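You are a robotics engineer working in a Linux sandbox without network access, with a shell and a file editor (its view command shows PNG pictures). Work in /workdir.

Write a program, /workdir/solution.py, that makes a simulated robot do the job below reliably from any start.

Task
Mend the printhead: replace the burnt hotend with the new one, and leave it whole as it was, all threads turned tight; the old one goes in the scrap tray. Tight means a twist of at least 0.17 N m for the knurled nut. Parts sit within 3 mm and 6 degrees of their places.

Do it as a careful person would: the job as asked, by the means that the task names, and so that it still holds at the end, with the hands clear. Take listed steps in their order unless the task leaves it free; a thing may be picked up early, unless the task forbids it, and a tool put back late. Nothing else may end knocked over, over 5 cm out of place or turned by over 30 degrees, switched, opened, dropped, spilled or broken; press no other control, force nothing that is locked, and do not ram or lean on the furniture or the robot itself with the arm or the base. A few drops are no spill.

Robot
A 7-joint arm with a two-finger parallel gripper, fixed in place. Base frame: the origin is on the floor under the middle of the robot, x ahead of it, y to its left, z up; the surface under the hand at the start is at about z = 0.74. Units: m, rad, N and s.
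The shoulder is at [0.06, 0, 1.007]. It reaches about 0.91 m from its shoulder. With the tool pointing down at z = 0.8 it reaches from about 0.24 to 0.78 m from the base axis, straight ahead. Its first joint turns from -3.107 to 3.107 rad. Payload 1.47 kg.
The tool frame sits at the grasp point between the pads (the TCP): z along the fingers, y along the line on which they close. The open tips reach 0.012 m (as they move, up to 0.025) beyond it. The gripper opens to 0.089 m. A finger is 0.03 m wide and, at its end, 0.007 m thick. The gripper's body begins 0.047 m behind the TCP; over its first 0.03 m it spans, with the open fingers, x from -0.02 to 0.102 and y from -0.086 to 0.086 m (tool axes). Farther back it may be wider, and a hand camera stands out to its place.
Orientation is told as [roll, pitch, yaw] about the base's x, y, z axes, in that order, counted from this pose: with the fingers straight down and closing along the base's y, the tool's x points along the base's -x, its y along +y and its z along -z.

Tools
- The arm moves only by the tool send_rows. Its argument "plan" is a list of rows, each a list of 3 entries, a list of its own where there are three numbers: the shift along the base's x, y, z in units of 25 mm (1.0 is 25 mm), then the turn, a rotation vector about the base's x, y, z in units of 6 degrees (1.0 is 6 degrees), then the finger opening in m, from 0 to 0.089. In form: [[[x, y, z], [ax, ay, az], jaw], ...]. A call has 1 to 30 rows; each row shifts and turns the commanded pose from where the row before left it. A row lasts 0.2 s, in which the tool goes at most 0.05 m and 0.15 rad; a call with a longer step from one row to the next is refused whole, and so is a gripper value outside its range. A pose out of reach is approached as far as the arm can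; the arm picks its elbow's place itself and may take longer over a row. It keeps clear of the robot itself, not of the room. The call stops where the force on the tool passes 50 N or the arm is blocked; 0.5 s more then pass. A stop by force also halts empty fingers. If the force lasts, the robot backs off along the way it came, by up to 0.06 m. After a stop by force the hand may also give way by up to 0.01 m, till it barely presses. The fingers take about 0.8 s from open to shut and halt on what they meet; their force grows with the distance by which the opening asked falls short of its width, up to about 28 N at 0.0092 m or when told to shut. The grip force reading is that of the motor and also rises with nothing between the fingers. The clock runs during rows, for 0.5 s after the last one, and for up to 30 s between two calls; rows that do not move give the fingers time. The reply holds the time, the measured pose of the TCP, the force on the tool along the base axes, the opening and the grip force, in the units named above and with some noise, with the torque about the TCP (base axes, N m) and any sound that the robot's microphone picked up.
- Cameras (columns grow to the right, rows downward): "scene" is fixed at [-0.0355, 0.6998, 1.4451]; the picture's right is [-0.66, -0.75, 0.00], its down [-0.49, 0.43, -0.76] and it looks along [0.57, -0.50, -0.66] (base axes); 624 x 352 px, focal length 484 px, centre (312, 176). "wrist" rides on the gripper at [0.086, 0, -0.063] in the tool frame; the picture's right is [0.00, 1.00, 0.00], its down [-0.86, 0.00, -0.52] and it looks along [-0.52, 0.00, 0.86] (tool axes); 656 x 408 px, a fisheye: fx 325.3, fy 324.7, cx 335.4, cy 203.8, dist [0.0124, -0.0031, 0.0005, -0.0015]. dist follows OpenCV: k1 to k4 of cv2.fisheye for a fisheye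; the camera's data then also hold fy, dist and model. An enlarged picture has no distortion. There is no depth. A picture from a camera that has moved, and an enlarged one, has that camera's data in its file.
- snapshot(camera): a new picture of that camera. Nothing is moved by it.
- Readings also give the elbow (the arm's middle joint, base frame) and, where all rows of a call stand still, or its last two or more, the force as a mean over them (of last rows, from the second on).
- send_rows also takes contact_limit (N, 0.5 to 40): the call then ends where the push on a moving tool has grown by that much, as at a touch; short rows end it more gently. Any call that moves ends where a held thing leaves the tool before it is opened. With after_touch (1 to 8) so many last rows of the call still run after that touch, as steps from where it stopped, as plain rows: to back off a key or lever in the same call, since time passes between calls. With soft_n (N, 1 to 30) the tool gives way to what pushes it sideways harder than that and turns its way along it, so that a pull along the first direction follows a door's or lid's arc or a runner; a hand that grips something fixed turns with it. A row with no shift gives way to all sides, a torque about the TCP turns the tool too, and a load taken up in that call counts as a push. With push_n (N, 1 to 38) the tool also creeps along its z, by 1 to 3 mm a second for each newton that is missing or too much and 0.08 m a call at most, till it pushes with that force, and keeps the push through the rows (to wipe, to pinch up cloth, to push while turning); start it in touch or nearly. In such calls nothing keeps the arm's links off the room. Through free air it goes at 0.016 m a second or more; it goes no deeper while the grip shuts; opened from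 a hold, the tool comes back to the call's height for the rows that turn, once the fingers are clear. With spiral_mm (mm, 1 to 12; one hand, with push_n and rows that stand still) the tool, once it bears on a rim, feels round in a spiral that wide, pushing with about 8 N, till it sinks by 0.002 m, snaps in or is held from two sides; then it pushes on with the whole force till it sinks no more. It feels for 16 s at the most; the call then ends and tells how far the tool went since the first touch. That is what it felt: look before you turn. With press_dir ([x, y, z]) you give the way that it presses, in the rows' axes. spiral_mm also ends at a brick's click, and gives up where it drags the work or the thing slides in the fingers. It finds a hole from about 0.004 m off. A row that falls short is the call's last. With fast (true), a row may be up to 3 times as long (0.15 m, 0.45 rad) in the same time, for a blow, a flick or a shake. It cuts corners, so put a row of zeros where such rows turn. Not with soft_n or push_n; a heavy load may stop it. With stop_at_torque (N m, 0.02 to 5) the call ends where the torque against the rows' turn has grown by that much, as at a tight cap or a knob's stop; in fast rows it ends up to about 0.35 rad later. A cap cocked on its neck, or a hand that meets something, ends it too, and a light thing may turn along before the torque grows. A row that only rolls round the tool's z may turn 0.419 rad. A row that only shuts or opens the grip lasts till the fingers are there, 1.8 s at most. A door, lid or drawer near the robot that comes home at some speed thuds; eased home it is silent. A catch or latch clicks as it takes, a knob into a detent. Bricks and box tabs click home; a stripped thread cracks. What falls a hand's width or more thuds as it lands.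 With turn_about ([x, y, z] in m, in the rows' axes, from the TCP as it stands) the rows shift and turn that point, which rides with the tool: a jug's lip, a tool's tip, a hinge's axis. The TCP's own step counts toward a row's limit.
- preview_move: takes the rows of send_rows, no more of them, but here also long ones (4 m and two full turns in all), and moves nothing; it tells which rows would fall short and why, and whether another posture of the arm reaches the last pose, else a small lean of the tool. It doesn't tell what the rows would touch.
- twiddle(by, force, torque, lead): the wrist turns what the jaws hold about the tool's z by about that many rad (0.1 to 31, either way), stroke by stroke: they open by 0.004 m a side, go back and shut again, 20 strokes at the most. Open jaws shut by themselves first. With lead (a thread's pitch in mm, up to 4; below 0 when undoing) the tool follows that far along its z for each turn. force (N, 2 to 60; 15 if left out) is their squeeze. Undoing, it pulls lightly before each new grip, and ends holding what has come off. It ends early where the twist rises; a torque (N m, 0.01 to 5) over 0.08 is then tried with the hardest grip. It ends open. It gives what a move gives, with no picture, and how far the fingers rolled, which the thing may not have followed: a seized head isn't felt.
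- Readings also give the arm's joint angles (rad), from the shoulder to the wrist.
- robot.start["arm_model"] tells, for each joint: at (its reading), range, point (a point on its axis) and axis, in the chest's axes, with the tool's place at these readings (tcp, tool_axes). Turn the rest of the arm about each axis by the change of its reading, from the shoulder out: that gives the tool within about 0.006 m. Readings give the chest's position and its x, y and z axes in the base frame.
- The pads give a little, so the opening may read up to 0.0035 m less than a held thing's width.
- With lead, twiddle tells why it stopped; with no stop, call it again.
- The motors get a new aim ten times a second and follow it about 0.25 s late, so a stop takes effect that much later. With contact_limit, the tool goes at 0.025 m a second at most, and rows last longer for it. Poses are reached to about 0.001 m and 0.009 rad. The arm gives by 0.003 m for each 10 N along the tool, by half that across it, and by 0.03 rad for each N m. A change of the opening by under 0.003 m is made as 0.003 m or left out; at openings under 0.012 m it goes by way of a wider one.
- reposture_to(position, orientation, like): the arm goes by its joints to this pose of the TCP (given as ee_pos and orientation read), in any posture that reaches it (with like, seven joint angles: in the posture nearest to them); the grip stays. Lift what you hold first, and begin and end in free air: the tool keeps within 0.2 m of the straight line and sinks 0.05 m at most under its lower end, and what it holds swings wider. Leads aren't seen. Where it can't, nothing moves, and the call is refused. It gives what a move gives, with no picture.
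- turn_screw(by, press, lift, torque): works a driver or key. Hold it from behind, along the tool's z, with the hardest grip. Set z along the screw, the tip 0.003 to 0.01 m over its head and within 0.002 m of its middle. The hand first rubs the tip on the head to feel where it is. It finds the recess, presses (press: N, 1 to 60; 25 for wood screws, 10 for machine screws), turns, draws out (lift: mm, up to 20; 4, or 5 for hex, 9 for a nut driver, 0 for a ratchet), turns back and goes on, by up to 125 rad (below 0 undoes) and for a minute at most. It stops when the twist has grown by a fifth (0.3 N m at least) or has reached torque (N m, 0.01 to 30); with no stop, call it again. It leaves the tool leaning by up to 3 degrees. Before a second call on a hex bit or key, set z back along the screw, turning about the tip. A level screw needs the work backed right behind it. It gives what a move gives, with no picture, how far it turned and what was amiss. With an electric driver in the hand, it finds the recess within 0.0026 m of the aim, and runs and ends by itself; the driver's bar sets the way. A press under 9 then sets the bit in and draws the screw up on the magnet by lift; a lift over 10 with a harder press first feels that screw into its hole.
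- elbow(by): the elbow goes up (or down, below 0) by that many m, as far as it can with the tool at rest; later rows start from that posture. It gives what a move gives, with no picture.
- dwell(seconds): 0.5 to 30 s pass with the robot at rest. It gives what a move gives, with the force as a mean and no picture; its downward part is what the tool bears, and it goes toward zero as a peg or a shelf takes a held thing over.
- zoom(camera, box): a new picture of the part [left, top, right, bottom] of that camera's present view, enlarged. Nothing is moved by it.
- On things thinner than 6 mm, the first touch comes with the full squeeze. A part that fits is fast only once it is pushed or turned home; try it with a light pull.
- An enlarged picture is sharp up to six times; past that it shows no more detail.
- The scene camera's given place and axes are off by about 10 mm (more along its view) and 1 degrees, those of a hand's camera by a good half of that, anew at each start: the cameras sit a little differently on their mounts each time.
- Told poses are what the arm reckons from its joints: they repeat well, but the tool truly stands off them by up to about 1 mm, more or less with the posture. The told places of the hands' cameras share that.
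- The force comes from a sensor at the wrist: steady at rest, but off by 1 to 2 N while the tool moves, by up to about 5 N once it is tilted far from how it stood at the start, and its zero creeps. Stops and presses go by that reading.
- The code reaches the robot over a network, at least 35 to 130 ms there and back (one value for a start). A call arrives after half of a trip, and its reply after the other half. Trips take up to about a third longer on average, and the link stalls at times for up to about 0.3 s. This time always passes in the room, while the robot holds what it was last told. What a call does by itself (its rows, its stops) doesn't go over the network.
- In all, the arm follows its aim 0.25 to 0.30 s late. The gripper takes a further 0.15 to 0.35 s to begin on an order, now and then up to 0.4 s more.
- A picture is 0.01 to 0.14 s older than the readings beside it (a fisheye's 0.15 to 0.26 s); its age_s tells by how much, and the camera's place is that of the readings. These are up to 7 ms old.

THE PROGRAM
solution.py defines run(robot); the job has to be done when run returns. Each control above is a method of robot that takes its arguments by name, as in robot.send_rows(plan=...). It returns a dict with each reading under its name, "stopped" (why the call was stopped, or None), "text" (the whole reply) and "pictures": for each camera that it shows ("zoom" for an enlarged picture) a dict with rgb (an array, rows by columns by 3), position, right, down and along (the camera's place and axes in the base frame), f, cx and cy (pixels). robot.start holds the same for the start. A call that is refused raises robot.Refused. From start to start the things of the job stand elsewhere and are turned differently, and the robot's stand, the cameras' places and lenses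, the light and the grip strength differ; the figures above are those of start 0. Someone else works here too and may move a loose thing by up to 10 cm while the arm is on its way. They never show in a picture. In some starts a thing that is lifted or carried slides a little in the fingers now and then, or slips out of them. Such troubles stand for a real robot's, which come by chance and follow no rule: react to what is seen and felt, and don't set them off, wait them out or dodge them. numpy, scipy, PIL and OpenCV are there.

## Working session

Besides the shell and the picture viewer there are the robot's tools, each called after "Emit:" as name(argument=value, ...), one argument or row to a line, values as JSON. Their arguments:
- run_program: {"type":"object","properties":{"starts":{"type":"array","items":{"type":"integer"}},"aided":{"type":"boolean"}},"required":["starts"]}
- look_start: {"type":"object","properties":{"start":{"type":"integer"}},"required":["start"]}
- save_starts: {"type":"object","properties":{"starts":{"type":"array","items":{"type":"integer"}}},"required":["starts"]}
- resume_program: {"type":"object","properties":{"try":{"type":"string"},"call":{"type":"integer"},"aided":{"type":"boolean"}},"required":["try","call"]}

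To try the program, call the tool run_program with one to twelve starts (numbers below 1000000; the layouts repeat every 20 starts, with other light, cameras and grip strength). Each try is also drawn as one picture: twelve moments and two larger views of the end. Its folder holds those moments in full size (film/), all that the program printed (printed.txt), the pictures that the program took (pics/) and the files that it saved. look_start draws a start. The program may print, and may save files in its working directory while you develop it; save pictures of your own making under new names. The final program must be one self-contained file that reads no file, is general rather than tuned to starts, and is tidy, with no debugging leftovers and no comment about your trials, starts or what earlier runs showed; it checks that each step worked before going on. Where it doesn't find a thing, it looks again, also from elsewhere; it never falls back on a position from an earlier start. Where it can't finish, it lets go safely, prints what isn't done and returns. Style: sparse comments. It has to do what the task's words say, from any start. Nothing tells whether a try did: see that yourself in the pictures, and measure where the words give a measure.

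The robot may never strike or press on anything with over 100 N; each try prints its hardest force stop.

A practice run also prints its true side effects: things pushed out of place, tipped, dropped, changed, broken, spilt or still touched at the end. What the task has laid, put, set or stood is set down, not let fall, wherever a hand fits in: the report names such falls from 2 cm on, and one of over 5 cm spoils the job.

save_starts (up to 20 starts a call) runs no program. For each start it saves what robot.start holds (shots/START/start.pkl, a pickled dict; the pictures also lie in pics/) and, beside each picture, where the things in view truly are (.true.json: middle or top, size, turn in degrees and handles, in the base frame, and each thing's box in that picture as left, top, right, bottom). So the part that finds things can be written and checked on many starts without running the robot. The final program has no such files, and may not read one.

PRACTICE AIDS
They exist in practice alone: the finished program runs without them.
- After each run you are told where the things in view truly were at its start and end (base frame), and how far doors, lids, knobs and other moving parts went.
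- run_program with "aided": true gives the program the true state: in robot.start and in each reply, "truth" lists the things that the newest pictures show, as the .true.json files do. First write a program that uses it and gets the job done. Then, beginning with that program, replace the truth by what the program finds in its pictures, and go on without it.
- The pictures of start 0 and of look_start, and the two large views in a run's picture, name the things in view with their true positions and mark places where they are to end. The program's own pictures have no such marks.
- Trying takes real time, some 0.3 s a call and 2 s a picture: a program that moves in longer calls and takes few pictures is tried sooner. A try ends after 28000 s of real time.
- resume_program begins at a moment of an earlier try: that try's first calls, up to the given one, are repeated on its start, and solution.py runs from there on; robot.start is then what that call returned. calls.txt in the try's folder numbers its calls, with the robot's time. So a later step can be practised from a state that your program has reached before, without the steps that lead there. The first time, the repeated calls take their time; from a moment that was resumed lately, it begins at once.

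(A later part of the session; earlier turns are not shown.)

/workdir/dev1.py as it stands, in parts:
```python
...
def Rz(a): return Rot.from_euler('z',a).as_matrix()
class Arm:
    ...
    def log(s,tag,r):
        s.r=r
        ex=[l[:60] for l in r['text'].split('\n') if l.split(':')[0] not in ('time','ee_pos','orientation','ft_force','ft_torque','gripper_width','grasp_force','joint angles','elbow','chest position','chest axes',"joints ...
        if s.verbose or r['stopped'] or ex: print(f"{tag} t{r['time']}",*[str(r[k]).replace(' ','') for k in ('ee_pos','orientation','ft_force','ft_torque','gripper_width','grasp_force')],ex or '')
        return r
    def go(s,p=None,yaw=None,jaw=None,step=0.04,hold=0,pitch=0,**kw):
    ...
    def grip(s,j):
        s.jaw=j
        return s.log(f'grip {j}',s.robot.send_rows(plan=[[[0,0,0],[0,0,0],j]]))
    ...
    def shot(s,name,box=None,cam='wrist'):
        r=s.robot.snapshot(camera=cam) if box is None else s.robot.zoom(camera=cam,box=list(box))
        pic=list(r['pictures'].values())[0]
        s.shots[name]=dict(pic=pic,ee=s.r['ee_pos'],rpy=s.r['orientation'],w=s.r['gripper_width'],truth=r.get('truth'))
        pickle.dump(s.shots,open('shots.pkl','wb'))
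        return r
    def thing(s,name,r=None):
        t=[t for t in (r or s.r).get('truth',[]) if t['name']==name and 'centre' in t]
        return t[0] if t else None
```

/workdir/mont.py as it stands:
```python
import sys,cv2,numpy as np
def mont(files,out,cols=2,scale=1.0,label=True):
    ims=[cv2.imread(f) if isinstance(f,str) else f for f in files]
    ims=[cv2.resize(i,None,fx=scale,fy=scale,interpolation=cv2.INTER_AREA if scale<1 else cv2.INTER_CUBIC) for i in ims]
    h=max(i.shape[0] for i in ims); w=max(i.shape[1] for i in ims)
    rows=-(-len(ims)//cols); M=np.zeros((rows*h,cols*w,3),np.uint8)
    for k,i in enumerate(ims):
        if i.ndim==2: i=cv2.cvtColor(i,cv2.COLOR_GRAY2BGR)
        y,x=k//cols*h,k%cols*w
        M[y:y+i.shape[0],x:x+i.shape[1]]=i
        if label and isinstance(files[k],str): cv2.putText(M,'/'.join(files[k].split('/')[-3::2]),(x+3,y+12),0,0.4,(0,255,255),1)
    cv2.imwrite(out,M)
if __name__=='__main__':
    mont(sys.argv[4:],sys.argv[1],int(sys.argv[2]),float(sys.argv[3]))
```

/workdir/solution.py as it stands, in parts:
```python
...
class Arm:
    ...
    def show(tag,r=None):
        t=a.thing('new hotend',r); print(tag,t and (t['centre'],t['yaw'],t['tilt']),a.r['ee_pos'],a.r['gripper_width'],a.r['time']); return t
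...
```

```bash
cd /workdir
mkdir -p src; cat > src/vision.py <<'EOF'
def rot_z(a):
    c, s = np.cos(a), np.sin(a)
    return np.array([[c, -s, 0], [s, c, 0], [0, 0, 1.0]])


def rot(vec):
    return Rotation.from_rotvec(vec).as_matrix()


def wrap(a, period=2 * PI):
    return (a + period / 2) % period - period / 2


class Pose:
    def __init__(self, p=(0, 0, 0), R=np.eye(3)):
        self.p, self.R = np.array(p, float), np.array(R, float)

    def __call__(self, pts):
        return np.asarray(pts, float) @ self.R.T + self.p

    def __mul__(self, other):
        return Pose(self(other.p), self.R @ other.R)

    @property
    def inv(self):
        return Pose(-self.R.T @ self.p, self.R.T)

    @property
    def yaw(self):
        return np.arctan2(self.R[1, 0], self.R[0, 0])

    @property
    def tilt(self):
        return np.arccos(np.clip(self.R[2, 2], -1, 1))

    def moved(self, d):
        """Shifted by d[:3] and turned about its own origin by d[3:], both in base axes."""
        return Pose(self.p + d[:3], rot(d[3:]) @ self.R)


def at(x=0.0, y=0.0, z=0.0, yaw=0.0):
    return Pose((x, y, z), rot_z(yaw))


def outline(lx, ly, cut=0.0, x=0.0, y=0.0):
    a, b = lx / 2, ly / 2
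    pts = [(a, b - cut), (a - cut, b), (cut - a, b), (-a, b - cut),
           (-a, cut - b), (cut - a, -b), (a - cut, -b), (a, cut - b)]
    return np.array(pts if cut else pts[::2]) + (x, y)


def circle(r, x=0.0, y=0.0, n=24):
    a = np.arange(n) * 2 * PI / n
    return np.c_[x + r * np.cos(a), y + r * np.sin(a)]


class Shape:
    """Convex solids, their edges and some coloured spots; built in mm, kept in m."""

    def __init__(self):
        self.solids, self.rounds, self.corners = [], [], np.zeros((0, 3))
        self.points, self.tangents = np.zeros((0, 3)), np.zeros((0, 3))
        self.spots = {}

    def line(self, pts, closed=False):
        pts = np.array(pts, float) * MM
        for a, b in zip(pts, np.roll(pts, -1, 0) if closed else pts[1:]):
            length = np.linalg.norm(b - a)
            n = max(1, int(length / (1.5 * MM)))
            self.points = np.r_[self.points, a + np.outer((np.arange(n) + 0.5) / n, b - a)]
            self.tangents = np.r_[self.tangents, np.tile((b - a) / length, (n, 1))]

    def ring(self, poly, z, axes=np.eye(3)):
        self.line(np.c_[poly, np.full(len(poly), z)] @ axes.T, closed=True)

    def solid(self, poly, z0, z1, axes=np.eye(3)):
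        pts = np.r_[np.c_[poly, np.full(len(poly), z0)], np.c_[poly, np.full(len(poly), z1)]] @ axes.T * MM
        self.solids.append(np.unique(ConvexHull(pts).equations.round(7), axis=0))
        self.corners = np.r_[self.corners, pts]

    def prism(self, poly, z0, z1, axes=np.eye(3)):
        self.solid(poly, z0, z1, axes)
        self.ring(poly, z0, axes)
        self.ring(poly, z1, axes)
        for x, y in poly:
            self.line(np.array([(x, y, z0), (x, y, z1)]) @ axes.T)

    def cylinder(self, r, z0, z1, x=0.0, y=0.0, axes=np.eye(3), rims=(0, 1)):
        self.solid(circle(r, x, y, 16), z0, z1, axes)
        for k in rims:
            self.ring(circle(r, x, y, max(12, int(3 * r))), (z0, z1)[k], axes)
        self.rounds.append((axes @ (x, y, z0) * MM, axes @ (x, y, z1) * MM, r * MM))

    def spot(self, colour, pts):
        self.spots[colour] = np.r_[self.spots.get(colour, np.zeros((0, 3))), np.array(pts, float) * MM]

    def edges(self, eye):
        """Edge points and tangents, with the contours that the round solids show to the eye."""
        points, tangents = [self.points], [self.tangents]
        for a, b, r in self.rounds:
            length = np.linalg.norm(b - a)
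            axis = (b - a) / length
            to_eye = eye - a - axis * (axis @ (eye - a))
            d = max(np.linalg.norm(to_eye), 1.01 * r)
            n = max(1, int(length / (1.5 * MM)))
            for side in (-1, 1):
                off = r * (to_eye * r / d + side * np.cross(axis, to_eye) * np.sqrt(1 - (r / d) ** 2)) / d
                points.append(a + off + np.outer((np.arange(n) + 0.5) / n, b - a))
                tangents.append(np.tile(axis, (n, 1)))
        return np.concatenate(points), np.concatenate(tangents)


def hidden(points, eye, bodies):
    """Which points the (shape, pose) bodies hide from the eye."""
    out = np.zeros(len(points), bool)
    for shape, pose in bodies:
        local = pose.inv
        p, e = local(points), local(eye)
        for planes in shape.solids:
            start = p @ planes[:, :3].T + planes[:, 3] + 0.25 * MM
            slope = e @ planes[:, :3].T + planes[:, 3] + 0.25 * MM - start
            t = -start / np.where(np.abs(slope) < 1e-12, 1e-12, slope)
            enter = np.where(slope < 0, t, 0).max(1).clip(0)
            leave = np.where(slope >= 0, t, 1).min(1).clip(None, 1)
            out |= enter < leave
    return out


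class View:
    """One picture. A hand picture is placed by the tool's pose and the camera's mount on it."""

    def __init__(self, pic, tool=None, mount=None, opening=0.0):
        self.pic, self.tool, self.mount, self.opening = pic, tool, mount, opening
        self.told = Pose(pic["position"], np.array([pic["right"], pic["down"], pic["along"]]).T)
        self.rgb = np.ascontiguousarray(pic["rgb"]).astype(np.uint8)
        self.h, self.w = self.rgb.shape[:2]
        self.blind = [] if tool is None else [(finger_shape(opening), tool)]

    @property
    def camera(self):
        return self.told if self.tool is None else self.tool * self.mount.pose

    @cached_property
    def tone(self):
        return cv2.GaussianBlur(np.log(self.rgb.astype(np.float32) + 30), (0, 0), 0.9)

    @cached_property
    def oriented(self):
        """Edge strength for each of BINS directions, spread over a few pixels."""
        smooth = cv2.GaussianBlur(np.log(cv2.medianBlur(self.rgb, 5).astype(np.float32) + 30), (0, 0), 1.0)
        gx, gy = (cv2.Sobel(smooth, cv2.CV_32F, *d) / 8 for d in ((1, 0), (0, 1)))
        maps = []
        for a in np.arange(BINS) * PI / BINS:
            across = np.linalg.norm(gx * np.cos(a) + gy * np.sin(a), axis=2)
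            along = np.linalg.norm(gy * np.cos(a) - gx * np.sin(a), axis=2)
            g = (across - 1.5 * along).clip(0)
            maps.append(cv2.GaussianBlur(cv2.dilate(g / (g + 0.04), np.ones((3, 3))), (0, 0), 1.5))
        return np.array(maps, np.float32)

    def project(self, pts, camera=None):
        c = (camera or self.camera).inv(pts)
        pic, z = self.pic, np.maximum(c[..., 2], 1e-6)
        x, y = c[..., 0] / z, c[..., 1] / z
        if pic.get("model") == "fisheye":
            r = np.maximum(np.hypot(x, y), 1e-9)
            t = np.arctan(r)
            k = t * (1 + sum(d * t ** (2 * i + 2) for i, d in enumerate(pic["dist"]))) / r
            x, y = x * k, y * k
        return np.stack([pic["cx"] + pic["f"] * x, pic["cy"] + pic.get("fy", pic["f"]) * y], -1) - 0.5

    def inside(self, px, margin=2):
        return ((px >= margin) & (px < (self.w - 1 - margin, self.h - 1 - margin))).all(-1)

    def scale(self, point):
        """Pixels per metre at that point."""
        return self.pic["f"] / np.linalg.norm(point - self.camera.p)

    def visible_edges(self, shape, pose, others=()):
        """Points (in the shape's axes), their pixels and the edges' normals in the picture."""
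        eye = self.camera.p
        local, tangents = shape.edges(pose.inv(eye))
        pts = pose(local)
        px = self.project(pts)
        along = self.project(pts + tangents @ pose.R.T * 0.1 * MM) - px
        length = np.linalg.norm(along, axis=1)
        ok = self.inside(px, 4) & (length > 0.03 * MM * self.scale(pose.p))
        ok[ok] = ~hidden(pts[ok], eye, [(shape, pose), *others, *self.blind])
        return local[ok], px[ok], along[ok][:, ::-1] * (1, -1) / length[ok, None]

    def nearest_edges(self, px, normals, reach):
        """Offsets along the normals to the likeliest edges, and how clear those are."""
        steps = np.arange(-np.ceil(reach) - 1, np.ceil(reach) + 1.1, 0.5)
        grid = px[:, None] + steps[None, :, None] * normals[:, None]
        side = normals[:, None, ::-1] * (1, -1)
        profile = sum(cv2.remap(self.tone, (grid + k * side).astype(np.float32), None, cv2.INTER_LINEAR,
                                borderMode=cv2.BORDER_REPLICATE) for k in (-1.5, 0, 1.5)) / 3
        g = np.linalg.norm(profile[:, 2:] - profile[:, :-2], axis=2)
        left, mid, right, steps = g[:, :-2], g[:, 1:-1], g[:, 2:], steps[2:-2]
        clear = np.where((mid >= left) & (mid > right) & (mid > 0.012), mid / (mid + 0.04), 0)
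        best = (clear * np.exp(-(steps / reach) ** 2)).argmax(1)
        i = np.arange(len(px)), best
        bend = np.minimum(left[i] - 2 * mid[i] + right[i], -1e-9)
        return steps[best] + 0.25 * ((left[i] - right[i]) / bend).clip(-1, 1), clear[i]


def match(view, shape, pose, others, reach):
    local, px, normals = view.visible_edges(shape, pose, others)
    if len(local) < 8:
        return None
    offsets, clear = view.nearest_edges(px, normals, reach)
    return local, px, normals, offsets, clear


def jacobian(pixels, normals, count):
    base = pixels(np.zeros(count))
    return np.stack([((pixels(d) - base) * normals).sum(1) / 1e-5 for d in np.eye(count) * 1e-5], 1)


def solve(J, offsets, clear, reach, prior, drift):
    """A robust step for the parameters, which a prior of that spread draws back from their drift."""
    step = np.zeros(J.shape[1])
    for k in range(5):
        miss = (offsets - J @ step) / (reach * (1.5 if k == 0 else 0.6))
        w = 0.2 * clear / (1 + miss ** 2) ** 2 / max(1.0, reach / 2) ** 2
        step = np.linalg.solve(J.T @ (J * w[:, None]) + np.diag(prior ** -2.0),
                               J.T @ (w * offsets) - drift / prior ** 2)
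    return step


def support(views, shape, pose, others=()):
    """The share of the expected edges that the pictures show."""
    hits = []
    for view in views:
        m = match(view, shape, pose, others, 3.0)
        if m:
            hits.append((np.abs(m[3]) < 1.3) & (m[4] > 0.25))
    return np.concatenate(hits).mean() if sum(map(len, hits)) > 20 else 0.0


def refine(views, shape, pose, spread, others=(), reach=2.0 * MM):
    """Fits the pose to the edges; spread holds the prior for three shifts and three turns."""
    prior, drift = np.maximum(spread, 1e-7), np.zeros(6)
    for k in range(8):
        rows = []
        px_reach = max(2.0, reach * views[0].scale(pose.p) * 0.7 ** k)
        for view in views:
            m = match(view, shape, pose, others, px_reach)
            if m:
                rows.append((jacobian(lambda d: view.project(pose.moved(d)(m[0])), m[2], 6), m[3], m[4]))
        if not rows:
            break
        step = solve(*(np.concatenate(c) for c in zip(*rows)), px_reach, prior, drift)
        pose, drift = pose.moved(step), drift + step
    return pose


def search(view, shape, pose, shifts, others=()):
    """Edge score of the pose under each of the shifts."""
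    local, _, normals = view.visible_edges(shape, pose, others)
    if len(local) < 8:
        return np.zeros(len(shifts))
    thin = slice(None, None, max(1, len(local) // 150))
    bins = np.round(np.arctan2(normals[thin, 1], normals[thin, 0]) / PI * BINS).astype(int) % BINS
    px = np.round(view.project(pose(local[thin])[None] + shifts[:, None])).astype(int)
    value = view.oriented[bins, px[..., 1].clip(0, view.h - 1), px[..., 0].clip(0, view.w - 1)]
    return (value * view.inside(px)).mean(1)


def grid(reach, step):
    a = np.arange(-round(reach / step), round(reach / step) + 1) * step
    return np.array([(x, y, 0) for x in a for y in a])


class Mount:
    """The hand camera's pose in the tool's axes."""

    def __init__(self, pose):
        self.pose = pose


def calibrate(views, shape, pose, reach=2.5 * MM):
    """Fits the camera's mount and the pose of a fixed shape that all the views show."""
    mount, drift = views[0].mount, np.zeros(12)
    prior = np.array([0.02, 0.02, 0.0002, 0.0005, 0.0005, 0.1, 0.01, 0.01, 0.01, 0.02, 0.02, 0.02])
    for k in range(12):
        rows = []
        px_reach = max(2.0, reach * views[0].scale(pose.p) * 0.75 ** k)
        for view in views:
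            m = match(view, shape, pose, (), px_reach)
            if m:
                def pixels(d):
                    return view.project(pose.moved(d[:6])(m[0]), view.tool * mount.pose.moved(d[6:]))
                rows.append((jacobian(pixels, m[2], 12), m[3], m[4]))
        step = solve(*(np.concatenate(c) for c in zip(*rows)), px_reach, prior, drift)
        pose, mount.pose, drift = pose.moved(step[:6]), mount.pose.moved(step[6:]), drift + step
    return pose
EOF
cat > src/head.py <<'EOF'
from functools import cached_property, lru_cache

import cv2
import numpy as np
from scipy.spatial import ConvexHull
from scipy.spatial.transform import Rotation

PI = np.pi
MM = 0.001
DEG = PI / 180
BINS = 12
EOF
cat > vt.py <<'EOF'
import pickle,sys,os
src=''.join(open(f'/workdir/src/{n}.py').read()+'\n\n' for n in ['head','vision','shapes','finding'] if os.path.exists(f'/workdir/src/{n}.py'))
exec(src)
from mont import mont
np.set_printoptions(precision=4,suppress=True,linewidth=200)
ax=np.array([-0.5171,0,0.8559]); ax/=np.linalg.norm(ax)
M0=np.array([[0,1,0],np.cross(ax,[0,1,0]),ax]).T
def nominal(): return Mount(Pose([0.086,0,-0.063],M0))
def mkview(pic,ee,w,mount):
    A=Rotation.from_matrix(np.array([pic['right'],pic['down'],pic['along']]).T).as_matrix()
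    return View(pic,Pose(ee,A@M0.T),mount,w)
def load(path,mount=None):
    mount=mount or nominal(); d=pickle.load(open(path,'rb')); out={}
    for k,s in d.items():
        out[k]=mkview(s['pic'],s['ee'],s['w'],mount) if abs(s['pic']['position'][2]-s['ee'][2])<0.12 else View(s['pic']); out[k].truth=s.get('truth')
    return out,mount
def draw(view,items,scale=1,others=()):
    im=cv2.resize(view.rgb[...,::-1],None,fx=scale,fy=scale,interpolation=cv2.INTER_CUBIC).copy()
    for i,(sh,po) in enumerate(items):
        m=match(view,sh,po,[x for j,x in enumerate(items) if j!=i]+list(others),3.0)
        if m:
            for p,o,c in zip(m[1],m[3],m[4]):
                cv2.circle(im,tuple(np.round(((p+0.5)*scale-0.5)*8).astype(int)),8,(0,255,0) if abs(o)<1.3 and c>0.25 else (0,0,255),-1,cv2.LINE_AA,3)
    return im
def rect(view,pose,z,half=(70,60),ppm=6,plane='xy',gridl=True):
    a=(np.arange(-half[0]*ppm,half[0]*ppm)+.5)/ppm; b=-(np.arange(-half[1]*ppm,half[1]*ppm)+.5)/ppm
    A,B=np.meshgrid(a,b); Z=np.full_like(A,z)
    P=np.stack({'xy':[A,B,Z],'xz':[A,Z,B],'yz':[Z,A,B]}[plane],-1)*MM
    im=cv2.remap(view.rgb[...,::-1].copy(),view.project(pose(P)).astype(np.float32),None,cv2.INTER_CUBIC)
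    if gridl:
        o=im.copy()
        for x in range(-half[0]//10*10,half[0]+1,10):
            X=(x+half[0])*ppm; cv2.line(o,(X,0),(X,9999),(0,255,255),1); cv2.putText(im,str(x),(X+2,10),0,0.35,(0,255,255)); cv2.putText(o,str(x),(X+2,10),0,0.35,(0,255,255))
        for y in range(-half[1]//10*10,half[1]+1,10):
            Y=(half[1]-y)*ppm; cv2.line(o,(0,Y),(9999,Y),(0,255,255),1); cv2.putText(im,str(y),(0,Y-2),0,0.35,(0,255,255)); cv2.putText(o,str(y),(0,Y-2),0,0.35,(0,255,255))
        im=cv2.addWeighted(im,0.7,o,0.3,0)
    return im
EOF
cat > src/shapes.py <<'EOF'
def finger_shape(opening):
    return Shape()
EOF
cat > t1.py <<'EOF'
from vt import *
V,m=load('runs/007_start2/shots.pkl')
S=Shape(); S.prism(outline(84,46,4),50,66); 
for x in(-33,33): S.cylinder(12.5,66,80,x)
F=at(0.465,0.22,0.74,-PI/2)
vs=[V[k] for k in('c1','c2','c3')]
# coarse: common camera shift
best=None
for dz in np.arange(-0.012,0.0121,0.002):
    g=grid(0.014,0.001)+[0,0,dz]
    sc=sum(search(v,S,F,-g@v.tool.R.T) for v in vs); i=sc.argmax()
    if best is None or sc[i]>best[0]: best=(sc[i],g[i])
print(best); m.pose.p+=best[1]
F=calibrate(vs,S,F); print(F.p,F.yaw,m.pose.p,Rotation.from_matrix(m.pose.R@M0.T).as_rotvec(),support(vs,S,F))
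mont([draw(v,[(S,F)]) for v in vs],'/tmp/a.png',3,0.9)
EOF
python3 t1.py
```

```text
(np.float32(1.8414831), array([-0.001,  0.006, -0.004]))
[0.4649 0.2196 0.74  ] -1.5813604101732002 [ 0.0844  0.0057 -0.0687] [-0.0047  0.006  -0.0005] 0.8218923933209648
```

View /tmp/a.png

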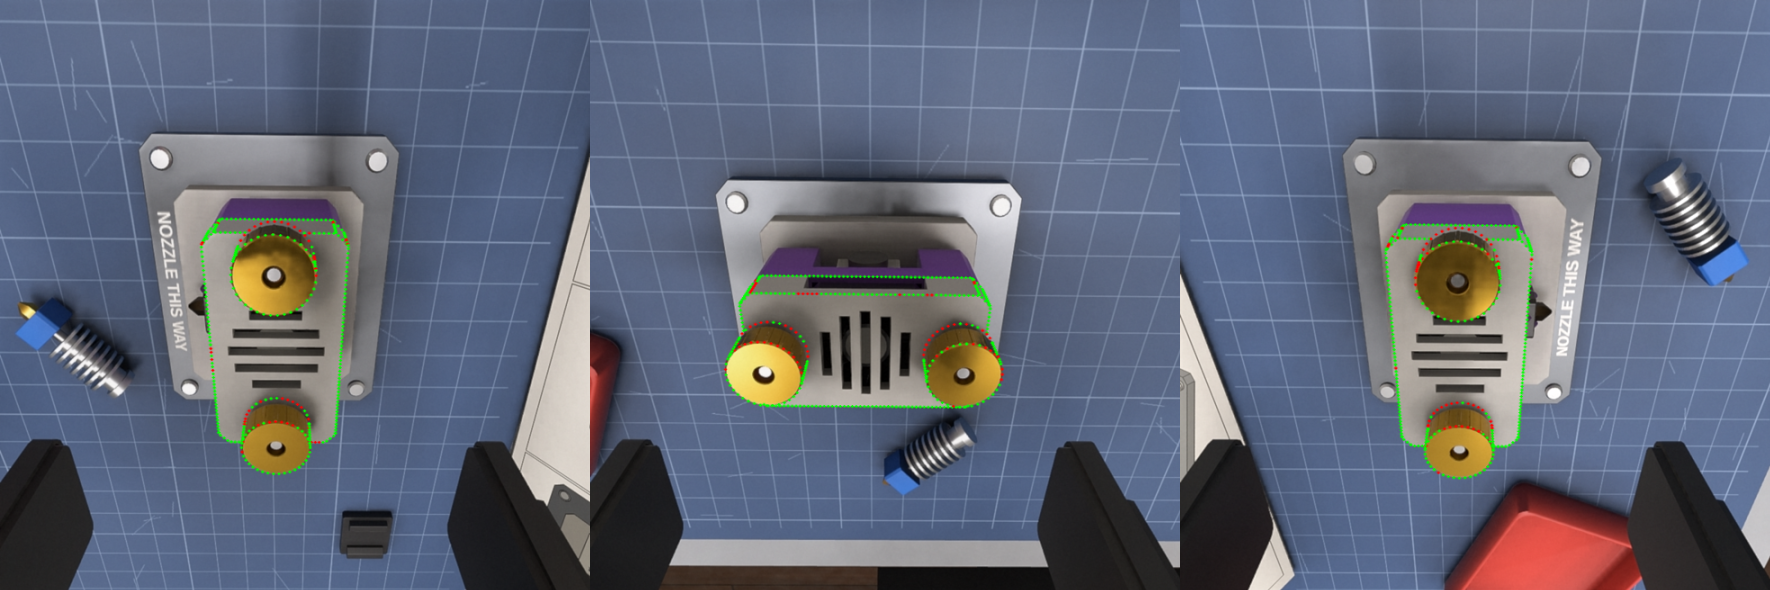

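```bash
cd /workdir; cat >> t1.py <<'EOF'
ims=[rect(vs[0],F,8,(70,60),5),rect(vs[2],F,8,(70,60),5),rect(vs[1],F,18,(70,60),5),rect(vs[0],F,18,(70,60),5),rect(vs[1],F,66,(50,40),7),rect(vs[1],F,23,(50,70),4,'xz')]
mont(ims,'/tmp/a.png',3,0.9)
EOF
python3 t1.py
```

```text
(np.float32(1.8414831), array([-0.001,  0.006, -0.004]))
[0.4649 0.2196 0.74  ] -1.5813604101732002 [ 0.0844  0.0057 -0.0687] [-0.0047  0.006  -0.0005] 0.8218923933209648
```

View /tmp/a.png

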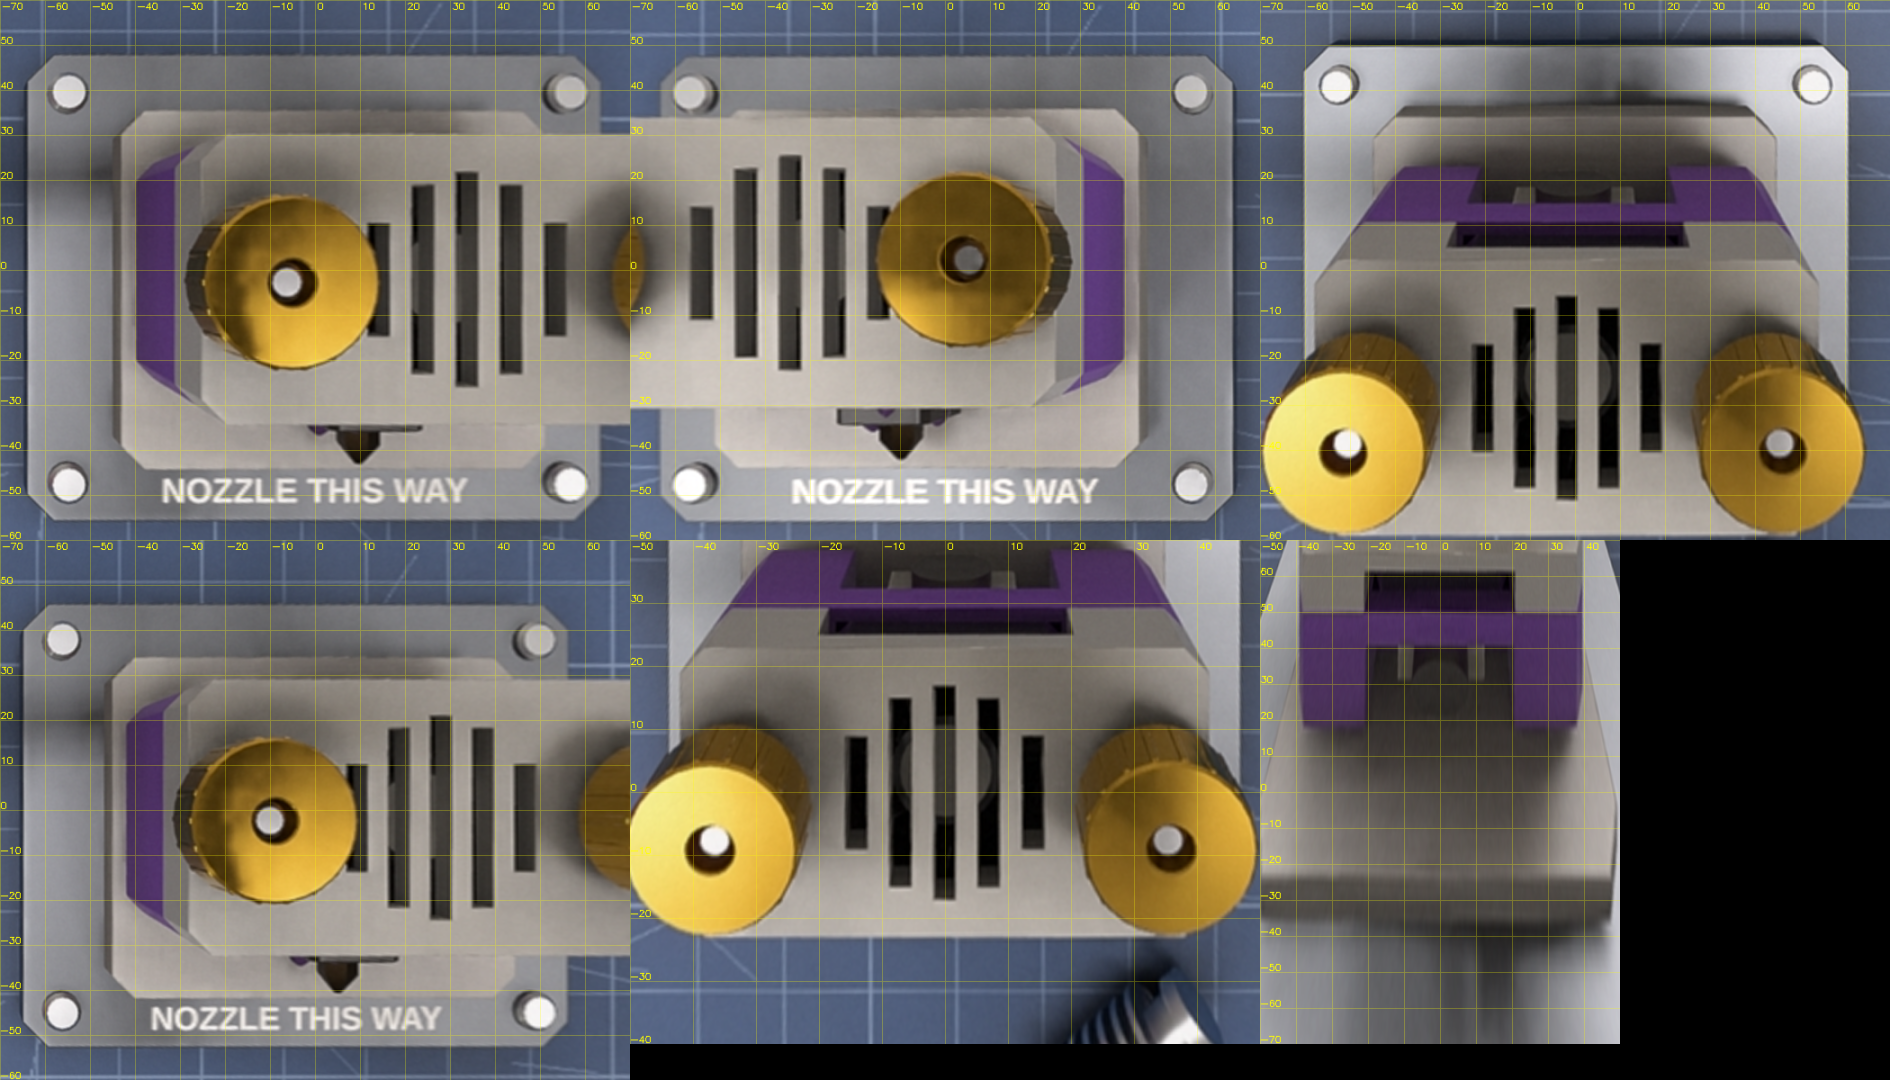

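```bash
cd /workdir; grep -n zoom runs/006_start0/calls.txt | tr '\n' ';'; cat dev1.py > solution.py; cat >> solution.py <<'EOF'
def run(robot):
    a=Arm(robot,False); o=np.array([0.465,0.27,0]); F=Rz(-pi/2); W=lambda u,v,z:o+F@[u,v,z]; B=(170,20,500,330); B2=(220,60,450,290)
    def tr(r,n='burnt hotend'):
        t=a.thing(n,r); print(n,t and (t['centre'],t['yaw'],t['tilt']),a.r['ee_pos'],a.r['gripper_width'],a.r['ft_force'])
    for k,(u,v,y) in enumerate([(0,0,-pi/2),(0.04,0.04,-pi/2),(0,0,-pi),(0,0,-1.5*pi)]):
        a.go(W(u,v,0.87),y,hold=2); a.shot(f'clampon{k}',B)
    a.go(W(0,0,0.87),-pi/2,0.058); a.go(W(0,0,0.8045),step=0.01); a.grip(0); a.go(W(0,0,0.87),step=0.004,hold=2); tr(a.shot('clampheld',(170,70,500,400)),'purple clamp')
    a.go([0.46,0.14,0.87]); a.go([0.46,0.14,0.795]); a.go([0.46,0.14,0.78],step=0.001,contact_limit=2); a.grip(0.058); a.go([0.46,0.14,0.83],hold=2); a.shot('clampmat',B)
    a.go([0.46,0.14,0.87])
    for k,(u,v,y) in enumerate([(0,0,-pi/2),(0,0,-1.5*pi),(0,0,-pi),(0,-0.03,-pi)]):
        a.go(W(u,v,0.86),y,0.027,hold=2); a.shot(f'hoton{k}',B2)
    a.go(W(0,-0.029,0.82),step=0.01,contact_limit=5); a.shot('hotlow0',B2)
    a.go(W(0,-0.029,0.789),step=0.004,contact_limit=5); a.shot('hotlow1',(220,150,450,380)); a.shot('side0',(270,150,380,260),'scene')
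    a.grip(0); tr(a.shot('hotgrip',(220,150,450,380)))
    a.go(W(0,-0.029,0.86),step=0.004,hold=2); tr(a.shot('hotheld',(220,150,450,380)))
    a.go([0.453,0.48,0.86]); a.go([0.44,0.48,0.79]);  a.go([0.44,0.48,0.77],step=0.001,contact_limit=2); a.grip(0.027); a.go([0.44,0.48,0.87],hold=2); tr(a.shot('tray0',(150,0,520,370)))
    a.go([0.44,0.48,0.87],-pi/2,hold=2); tr(a.shot('tray1',(150,0,520,370)))
    for k,(u,v,y) in enumerate([(0,0,-pi/2),(0,0,-1.5*pi),(0,0,-pi)]):
        a.go(W(u,v,0.86),y,0.027,hold=2); a.shot(f'empty{k}',(260,80,410,230))
    for k,y in enumerate([-pi/2+0.14,-pi+0.14,-1.5*pi+0.14]):
        a.go([0.482,0.379,0.86],y);a.go([0.482,0.379,0.835],y,0.027,hold=2); a.shot(f'new{k}',(250,60,420,230))
    a.go([0.35,0.36,0.87],-pi/2);a.go([0.35,0.36,0.81],-pi/2,hold=2); a.shot('fan0',(240,70,430,260))
    a.go([0.35,0.26,0.81],-pi/2,hold=2); a.shot('cover0',(200,40,470,310))
    a.go([0.35,0.17,0.80],-pi/2,hold=2); a.shot('nut0',(260,120,410,270))
    a.go([0.35,0.17,0.9]);
    for k,(y,j) in enumerate([(-0.72,0.027),(-0.72,0.058),(-0.72-pi/2,0.027)]):
        a.go([0.30,0.38,0.96],y,j,hold=5); a.shot(f'gripper{k}',(240,60,420,240),'scene')
EOF
```

```text
31:31 46.3 s zoom;32:32 46.5 s zoom;35:35 72.4 s zoom;37:37 147.3 s zoom;38:38 147.4 s zoom;40:40 223.9 s zoom;42:42 267.2 s zoom;44:44 269.0 s zoom;46:46 272.4 s zoom;52:52 280.5 s zoom;71:71 480.1 s zoom;77:77 486.9 s zoom;79:79 490.2 s zoom;85:85 498.1 s zoom;88:88 500.6 s zoom;94:94 507.3 s zoom;96:96 510.6 s zoom;102:102 518.7 s zoom;105:105 521.4 s zoom;111:111 528.3 s zoom;113:113 533.7 s zoom;119:119 542.3 s zoom;122:122 545.1 s zoom;124:124 548.4 s zoom;126:126 549.6 s zoom;127:127 549.8 s zoom;
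```

Emit:
resume_program(
  try="006_start0",
  call=104,
  aided=true,
)

```text
start 0: the program ran to its end; ended at 644 s after 74 calls; force stops 0; side effects: none; picture: runs/008_start0/film.png
truly, at the start (base frame, m): new hotend middle [0.482, 0.379, 0.751], turned 98.0 degrees; purple clamp middle [0.465, 0.27, 0.774], turned -90.0 degrees; black fan middle [0.465, 0.27, 0.793], turned -90.0 degrees; grey fan cover middle [0.465, 0.27, 0.798], turned -90.0 degrees; knurled nut middle [0.465, 0.303, 0.813], turned -90.0 degrees; knurled nut middle [0.465, 0.237, 0.813], turned -90.0 degrees; burnt hotend middle [0.458, 0.27, 0.769], turned -90.0 degrees; scrap tray top [0.453, 0.48, 0.744], turned -84.0 degrees; leaflet middle [0.691, 0.235, 0.873], turned -88.0 degrees
truly, at the end (base frame, m): new hotend middle [0.482, 0.379, 0.751], turned 98.0 degrees; purple clamp middle [0.46, 0.14, 0.756], turned -90.0 degrees; black fan middle [0.349, 0.36, 0.747], turned -90.0 degrees; grey fan cover middle [0.35, 0.261, 0.748], turned -90.0 degrees; knurled nut middle [0.35, 0.11, 0.747], turned 178.0 degrees; knurled nut middle [0.35, 0.17, 0.747], turned -54.0 degrees; burnt hotend middle [0.462, 0.478, 0.755], turned -89.0 degrees; scrap tray top [0.453, 0.48, 0.744], turned -84.0 degrees; scrap tray middle [0.453, 0.48, 0.753], turned -84.0 degrees; leaflet middle [0.691, 0.235, 0.873], turned -88.0 degrees
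purple clamp ([0.465, 0.27, 0.84], -90.0, 0) [0.4644, 0.2697, 0.8706] 0.0461 [0.1, 0.2, -0.2]
go t552.2 [0.4597,0.1397,0.7865] [0.005,-0.004,-1.571] [-0.1,0.1,0.8] [0.0,0.02,0.0] 0.0461 27.8 ['stopped in row 13: the force on the tool changed by as much ']
burnt hotend ([0.458, 0.27, 0.769], -89.0, 0) [0.4357, 0.2696, 0.7887] 0.018 [0.1, 0.3, 0.4]
burnt hotend ([0.458, 0.27, 0.839], -89.0, 0) [0.4363, 0.2702, 0.859] 0.018 [0.2, 0.2, -0.2]
go t588.0 [0.4402,0.4798,0.7748] [0.004,0.005,3.142] [-0.1,0.2,0.7] [0.0,-0.03,0.0] 0.018 28.2 ['stopped in row 17: the force on the tool changed by as much ']
burnt hotend ([0.462, 0.478, 0.755], -89.0, 7) [0.439, 0.4799, 0.87] 0.0269 [0.2, 0.0, 0.4]
burnt hotend ([0.462, 0.478, 0.755], -89.0, 7) [0.4393, 0.4804, 0.87] 0.0269 [0.2, 0.0, 0.4]
```

```bash
cd /workdir; cat > t2.py <<'EOF'
from vt import *
V,m=load('runs/008_start0/shots.pkl')
mont([V[k].rgb[...,::-1] for k in ['hoton2','hotlow0','hotheld','empty0','empty2','new0','gripper0','gripper2','side0']],'/tmp/a.png',3,0.85)
EOF
python3 t2.py
```

```text
(no output)
```

View /tmp/a.png

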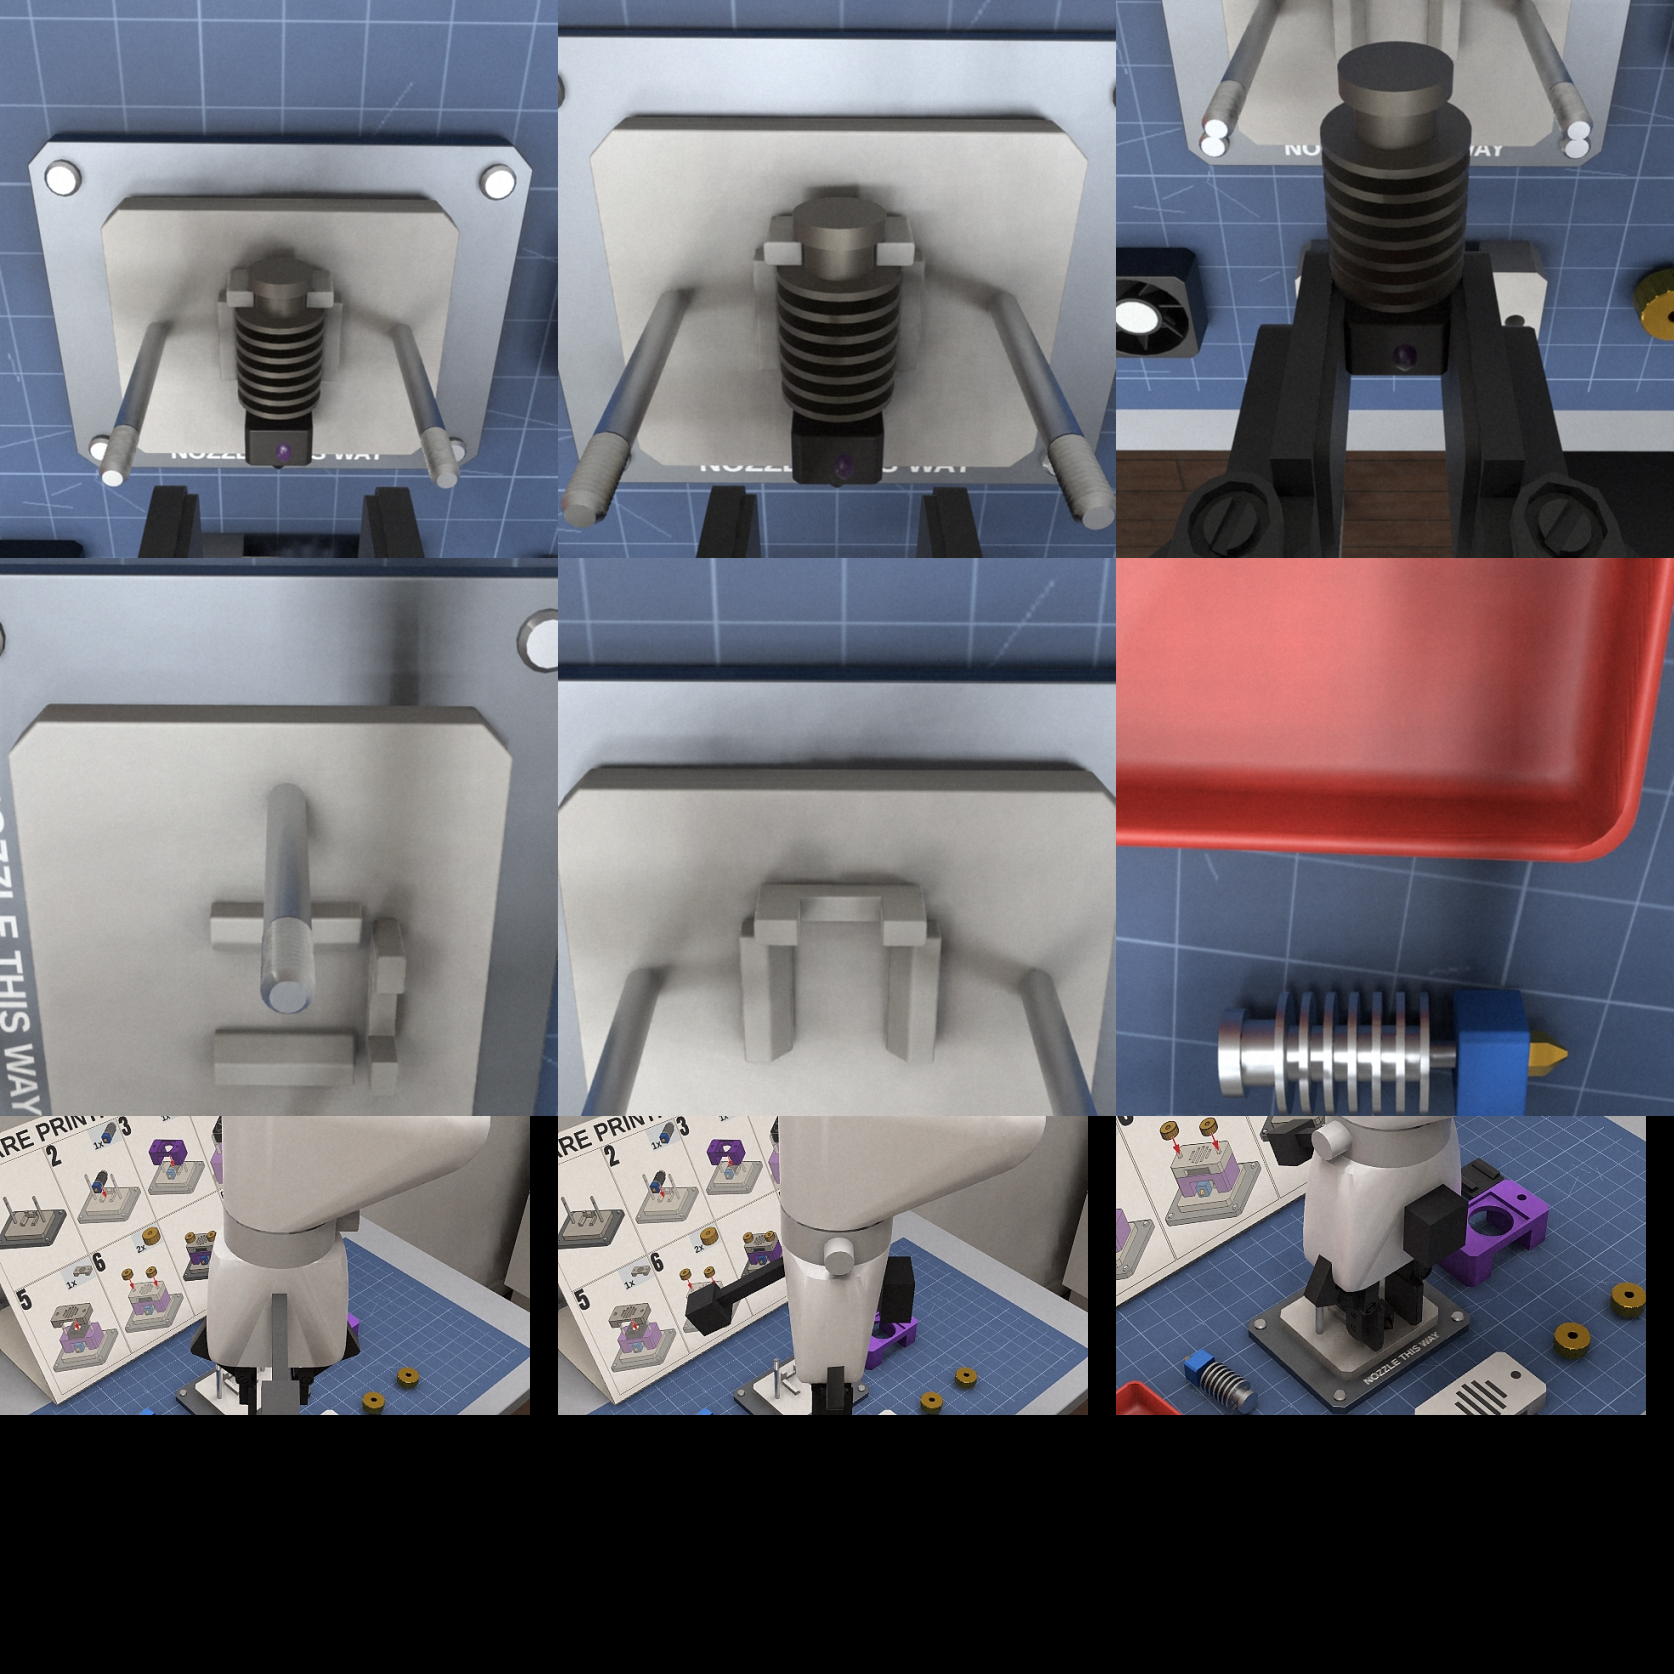

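```bash
cd /workdir; cat > t2.py <<'EOF'
from vt import *
V,m=load('runs/008_start0/shots.pkl')
S=Shape(); S.prism(outline(128,104,6,0,-4),0,6); S.prism(outline(92,76,5,0,-4),6,18)
for x in(-56,56):
    for y in(40,-48): S.cylinder(3.5,6,8.5,x,y,rims=(1,))
S.prism(outline(84,46,4),18,50)
for x in(-33,33): S.cylinder(2.5,50,77,x,rims=(1,))
F=at(0.465,0.27,0.74,-PI/2)
vs=[V[f'clampon{k}'] for k in range(4)]
best=None
for dz in np.arange(-0.012,0.0121,0.002):
    g=grid(0.014,0.001)+[0,0,dz]
    sc=sum(search(v,S,F,-g@v.tool.R.T) for v in vs); i=sc.argmax()
    if best is None or sc[i]>best[0]: best=(sc[i],g[i])
print(best); m.pose.p+=best[1]
F=calibrate(vs,S,F); print(F.p,F.yaw,m.pose.p,Rotation.from_matrix(m.pose.R@M0.T).as_rotvec(),support(vs,S,F))
pickle.dump((m.pose.p,m.pose.R,F.p,F.R),open('cal0.pkl','wb'))
if __name__=='__main__':
    H=at(0.482,0.379,0.751,98*DEG)
    ims=[rect(V['new0'],H,0,(20,40),8),rect(V['new2'],H,0,(20,40),8),rect(V['hoton0'],F,29,(20,40),8),rect(V['hoton1'],F,29,(20,40),8),rect(V['empty0'],F,18,(20,40),8),rect(V['empty1'],F,18,(20,40),8)]
    ims2=[rect(V['clampmat'],at(0.4597,0.14,0.74,-PI/2),32,(45,30),7),rect(V['fan0'],at(0.349,0.36,0.74,-PI/2),15,(45,30),7),rect(V['cover0'],at(0.35,0.2605,0.74,-PI/2),16,(45,30),7),rect(V['nut0'],at(0.35,0.17,0.74,-PI/2),14,(45,30),7),rect(V['empty2'],F,18.5,(45,30),7,'xz') ,rect(V['empty2'],F*at(0,0,0.03),18.5,(45,30),7,'xz')]
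    mont(ims,'/tmp/a.png',6,1); mont(ims2,'/tmp/b.png',3,1)
EOF
python3 t2.py
```

```text
(np.float32(2.4715142), array([ 0.008,  0.   , -0.002]))
[0.4648 0.27   0.74  ] -1.5720153939654202 [ 0.0928 -0.0005 -0.0643] [ 0.0012  0.0072 -0.0058] 0.7644534208533199
```

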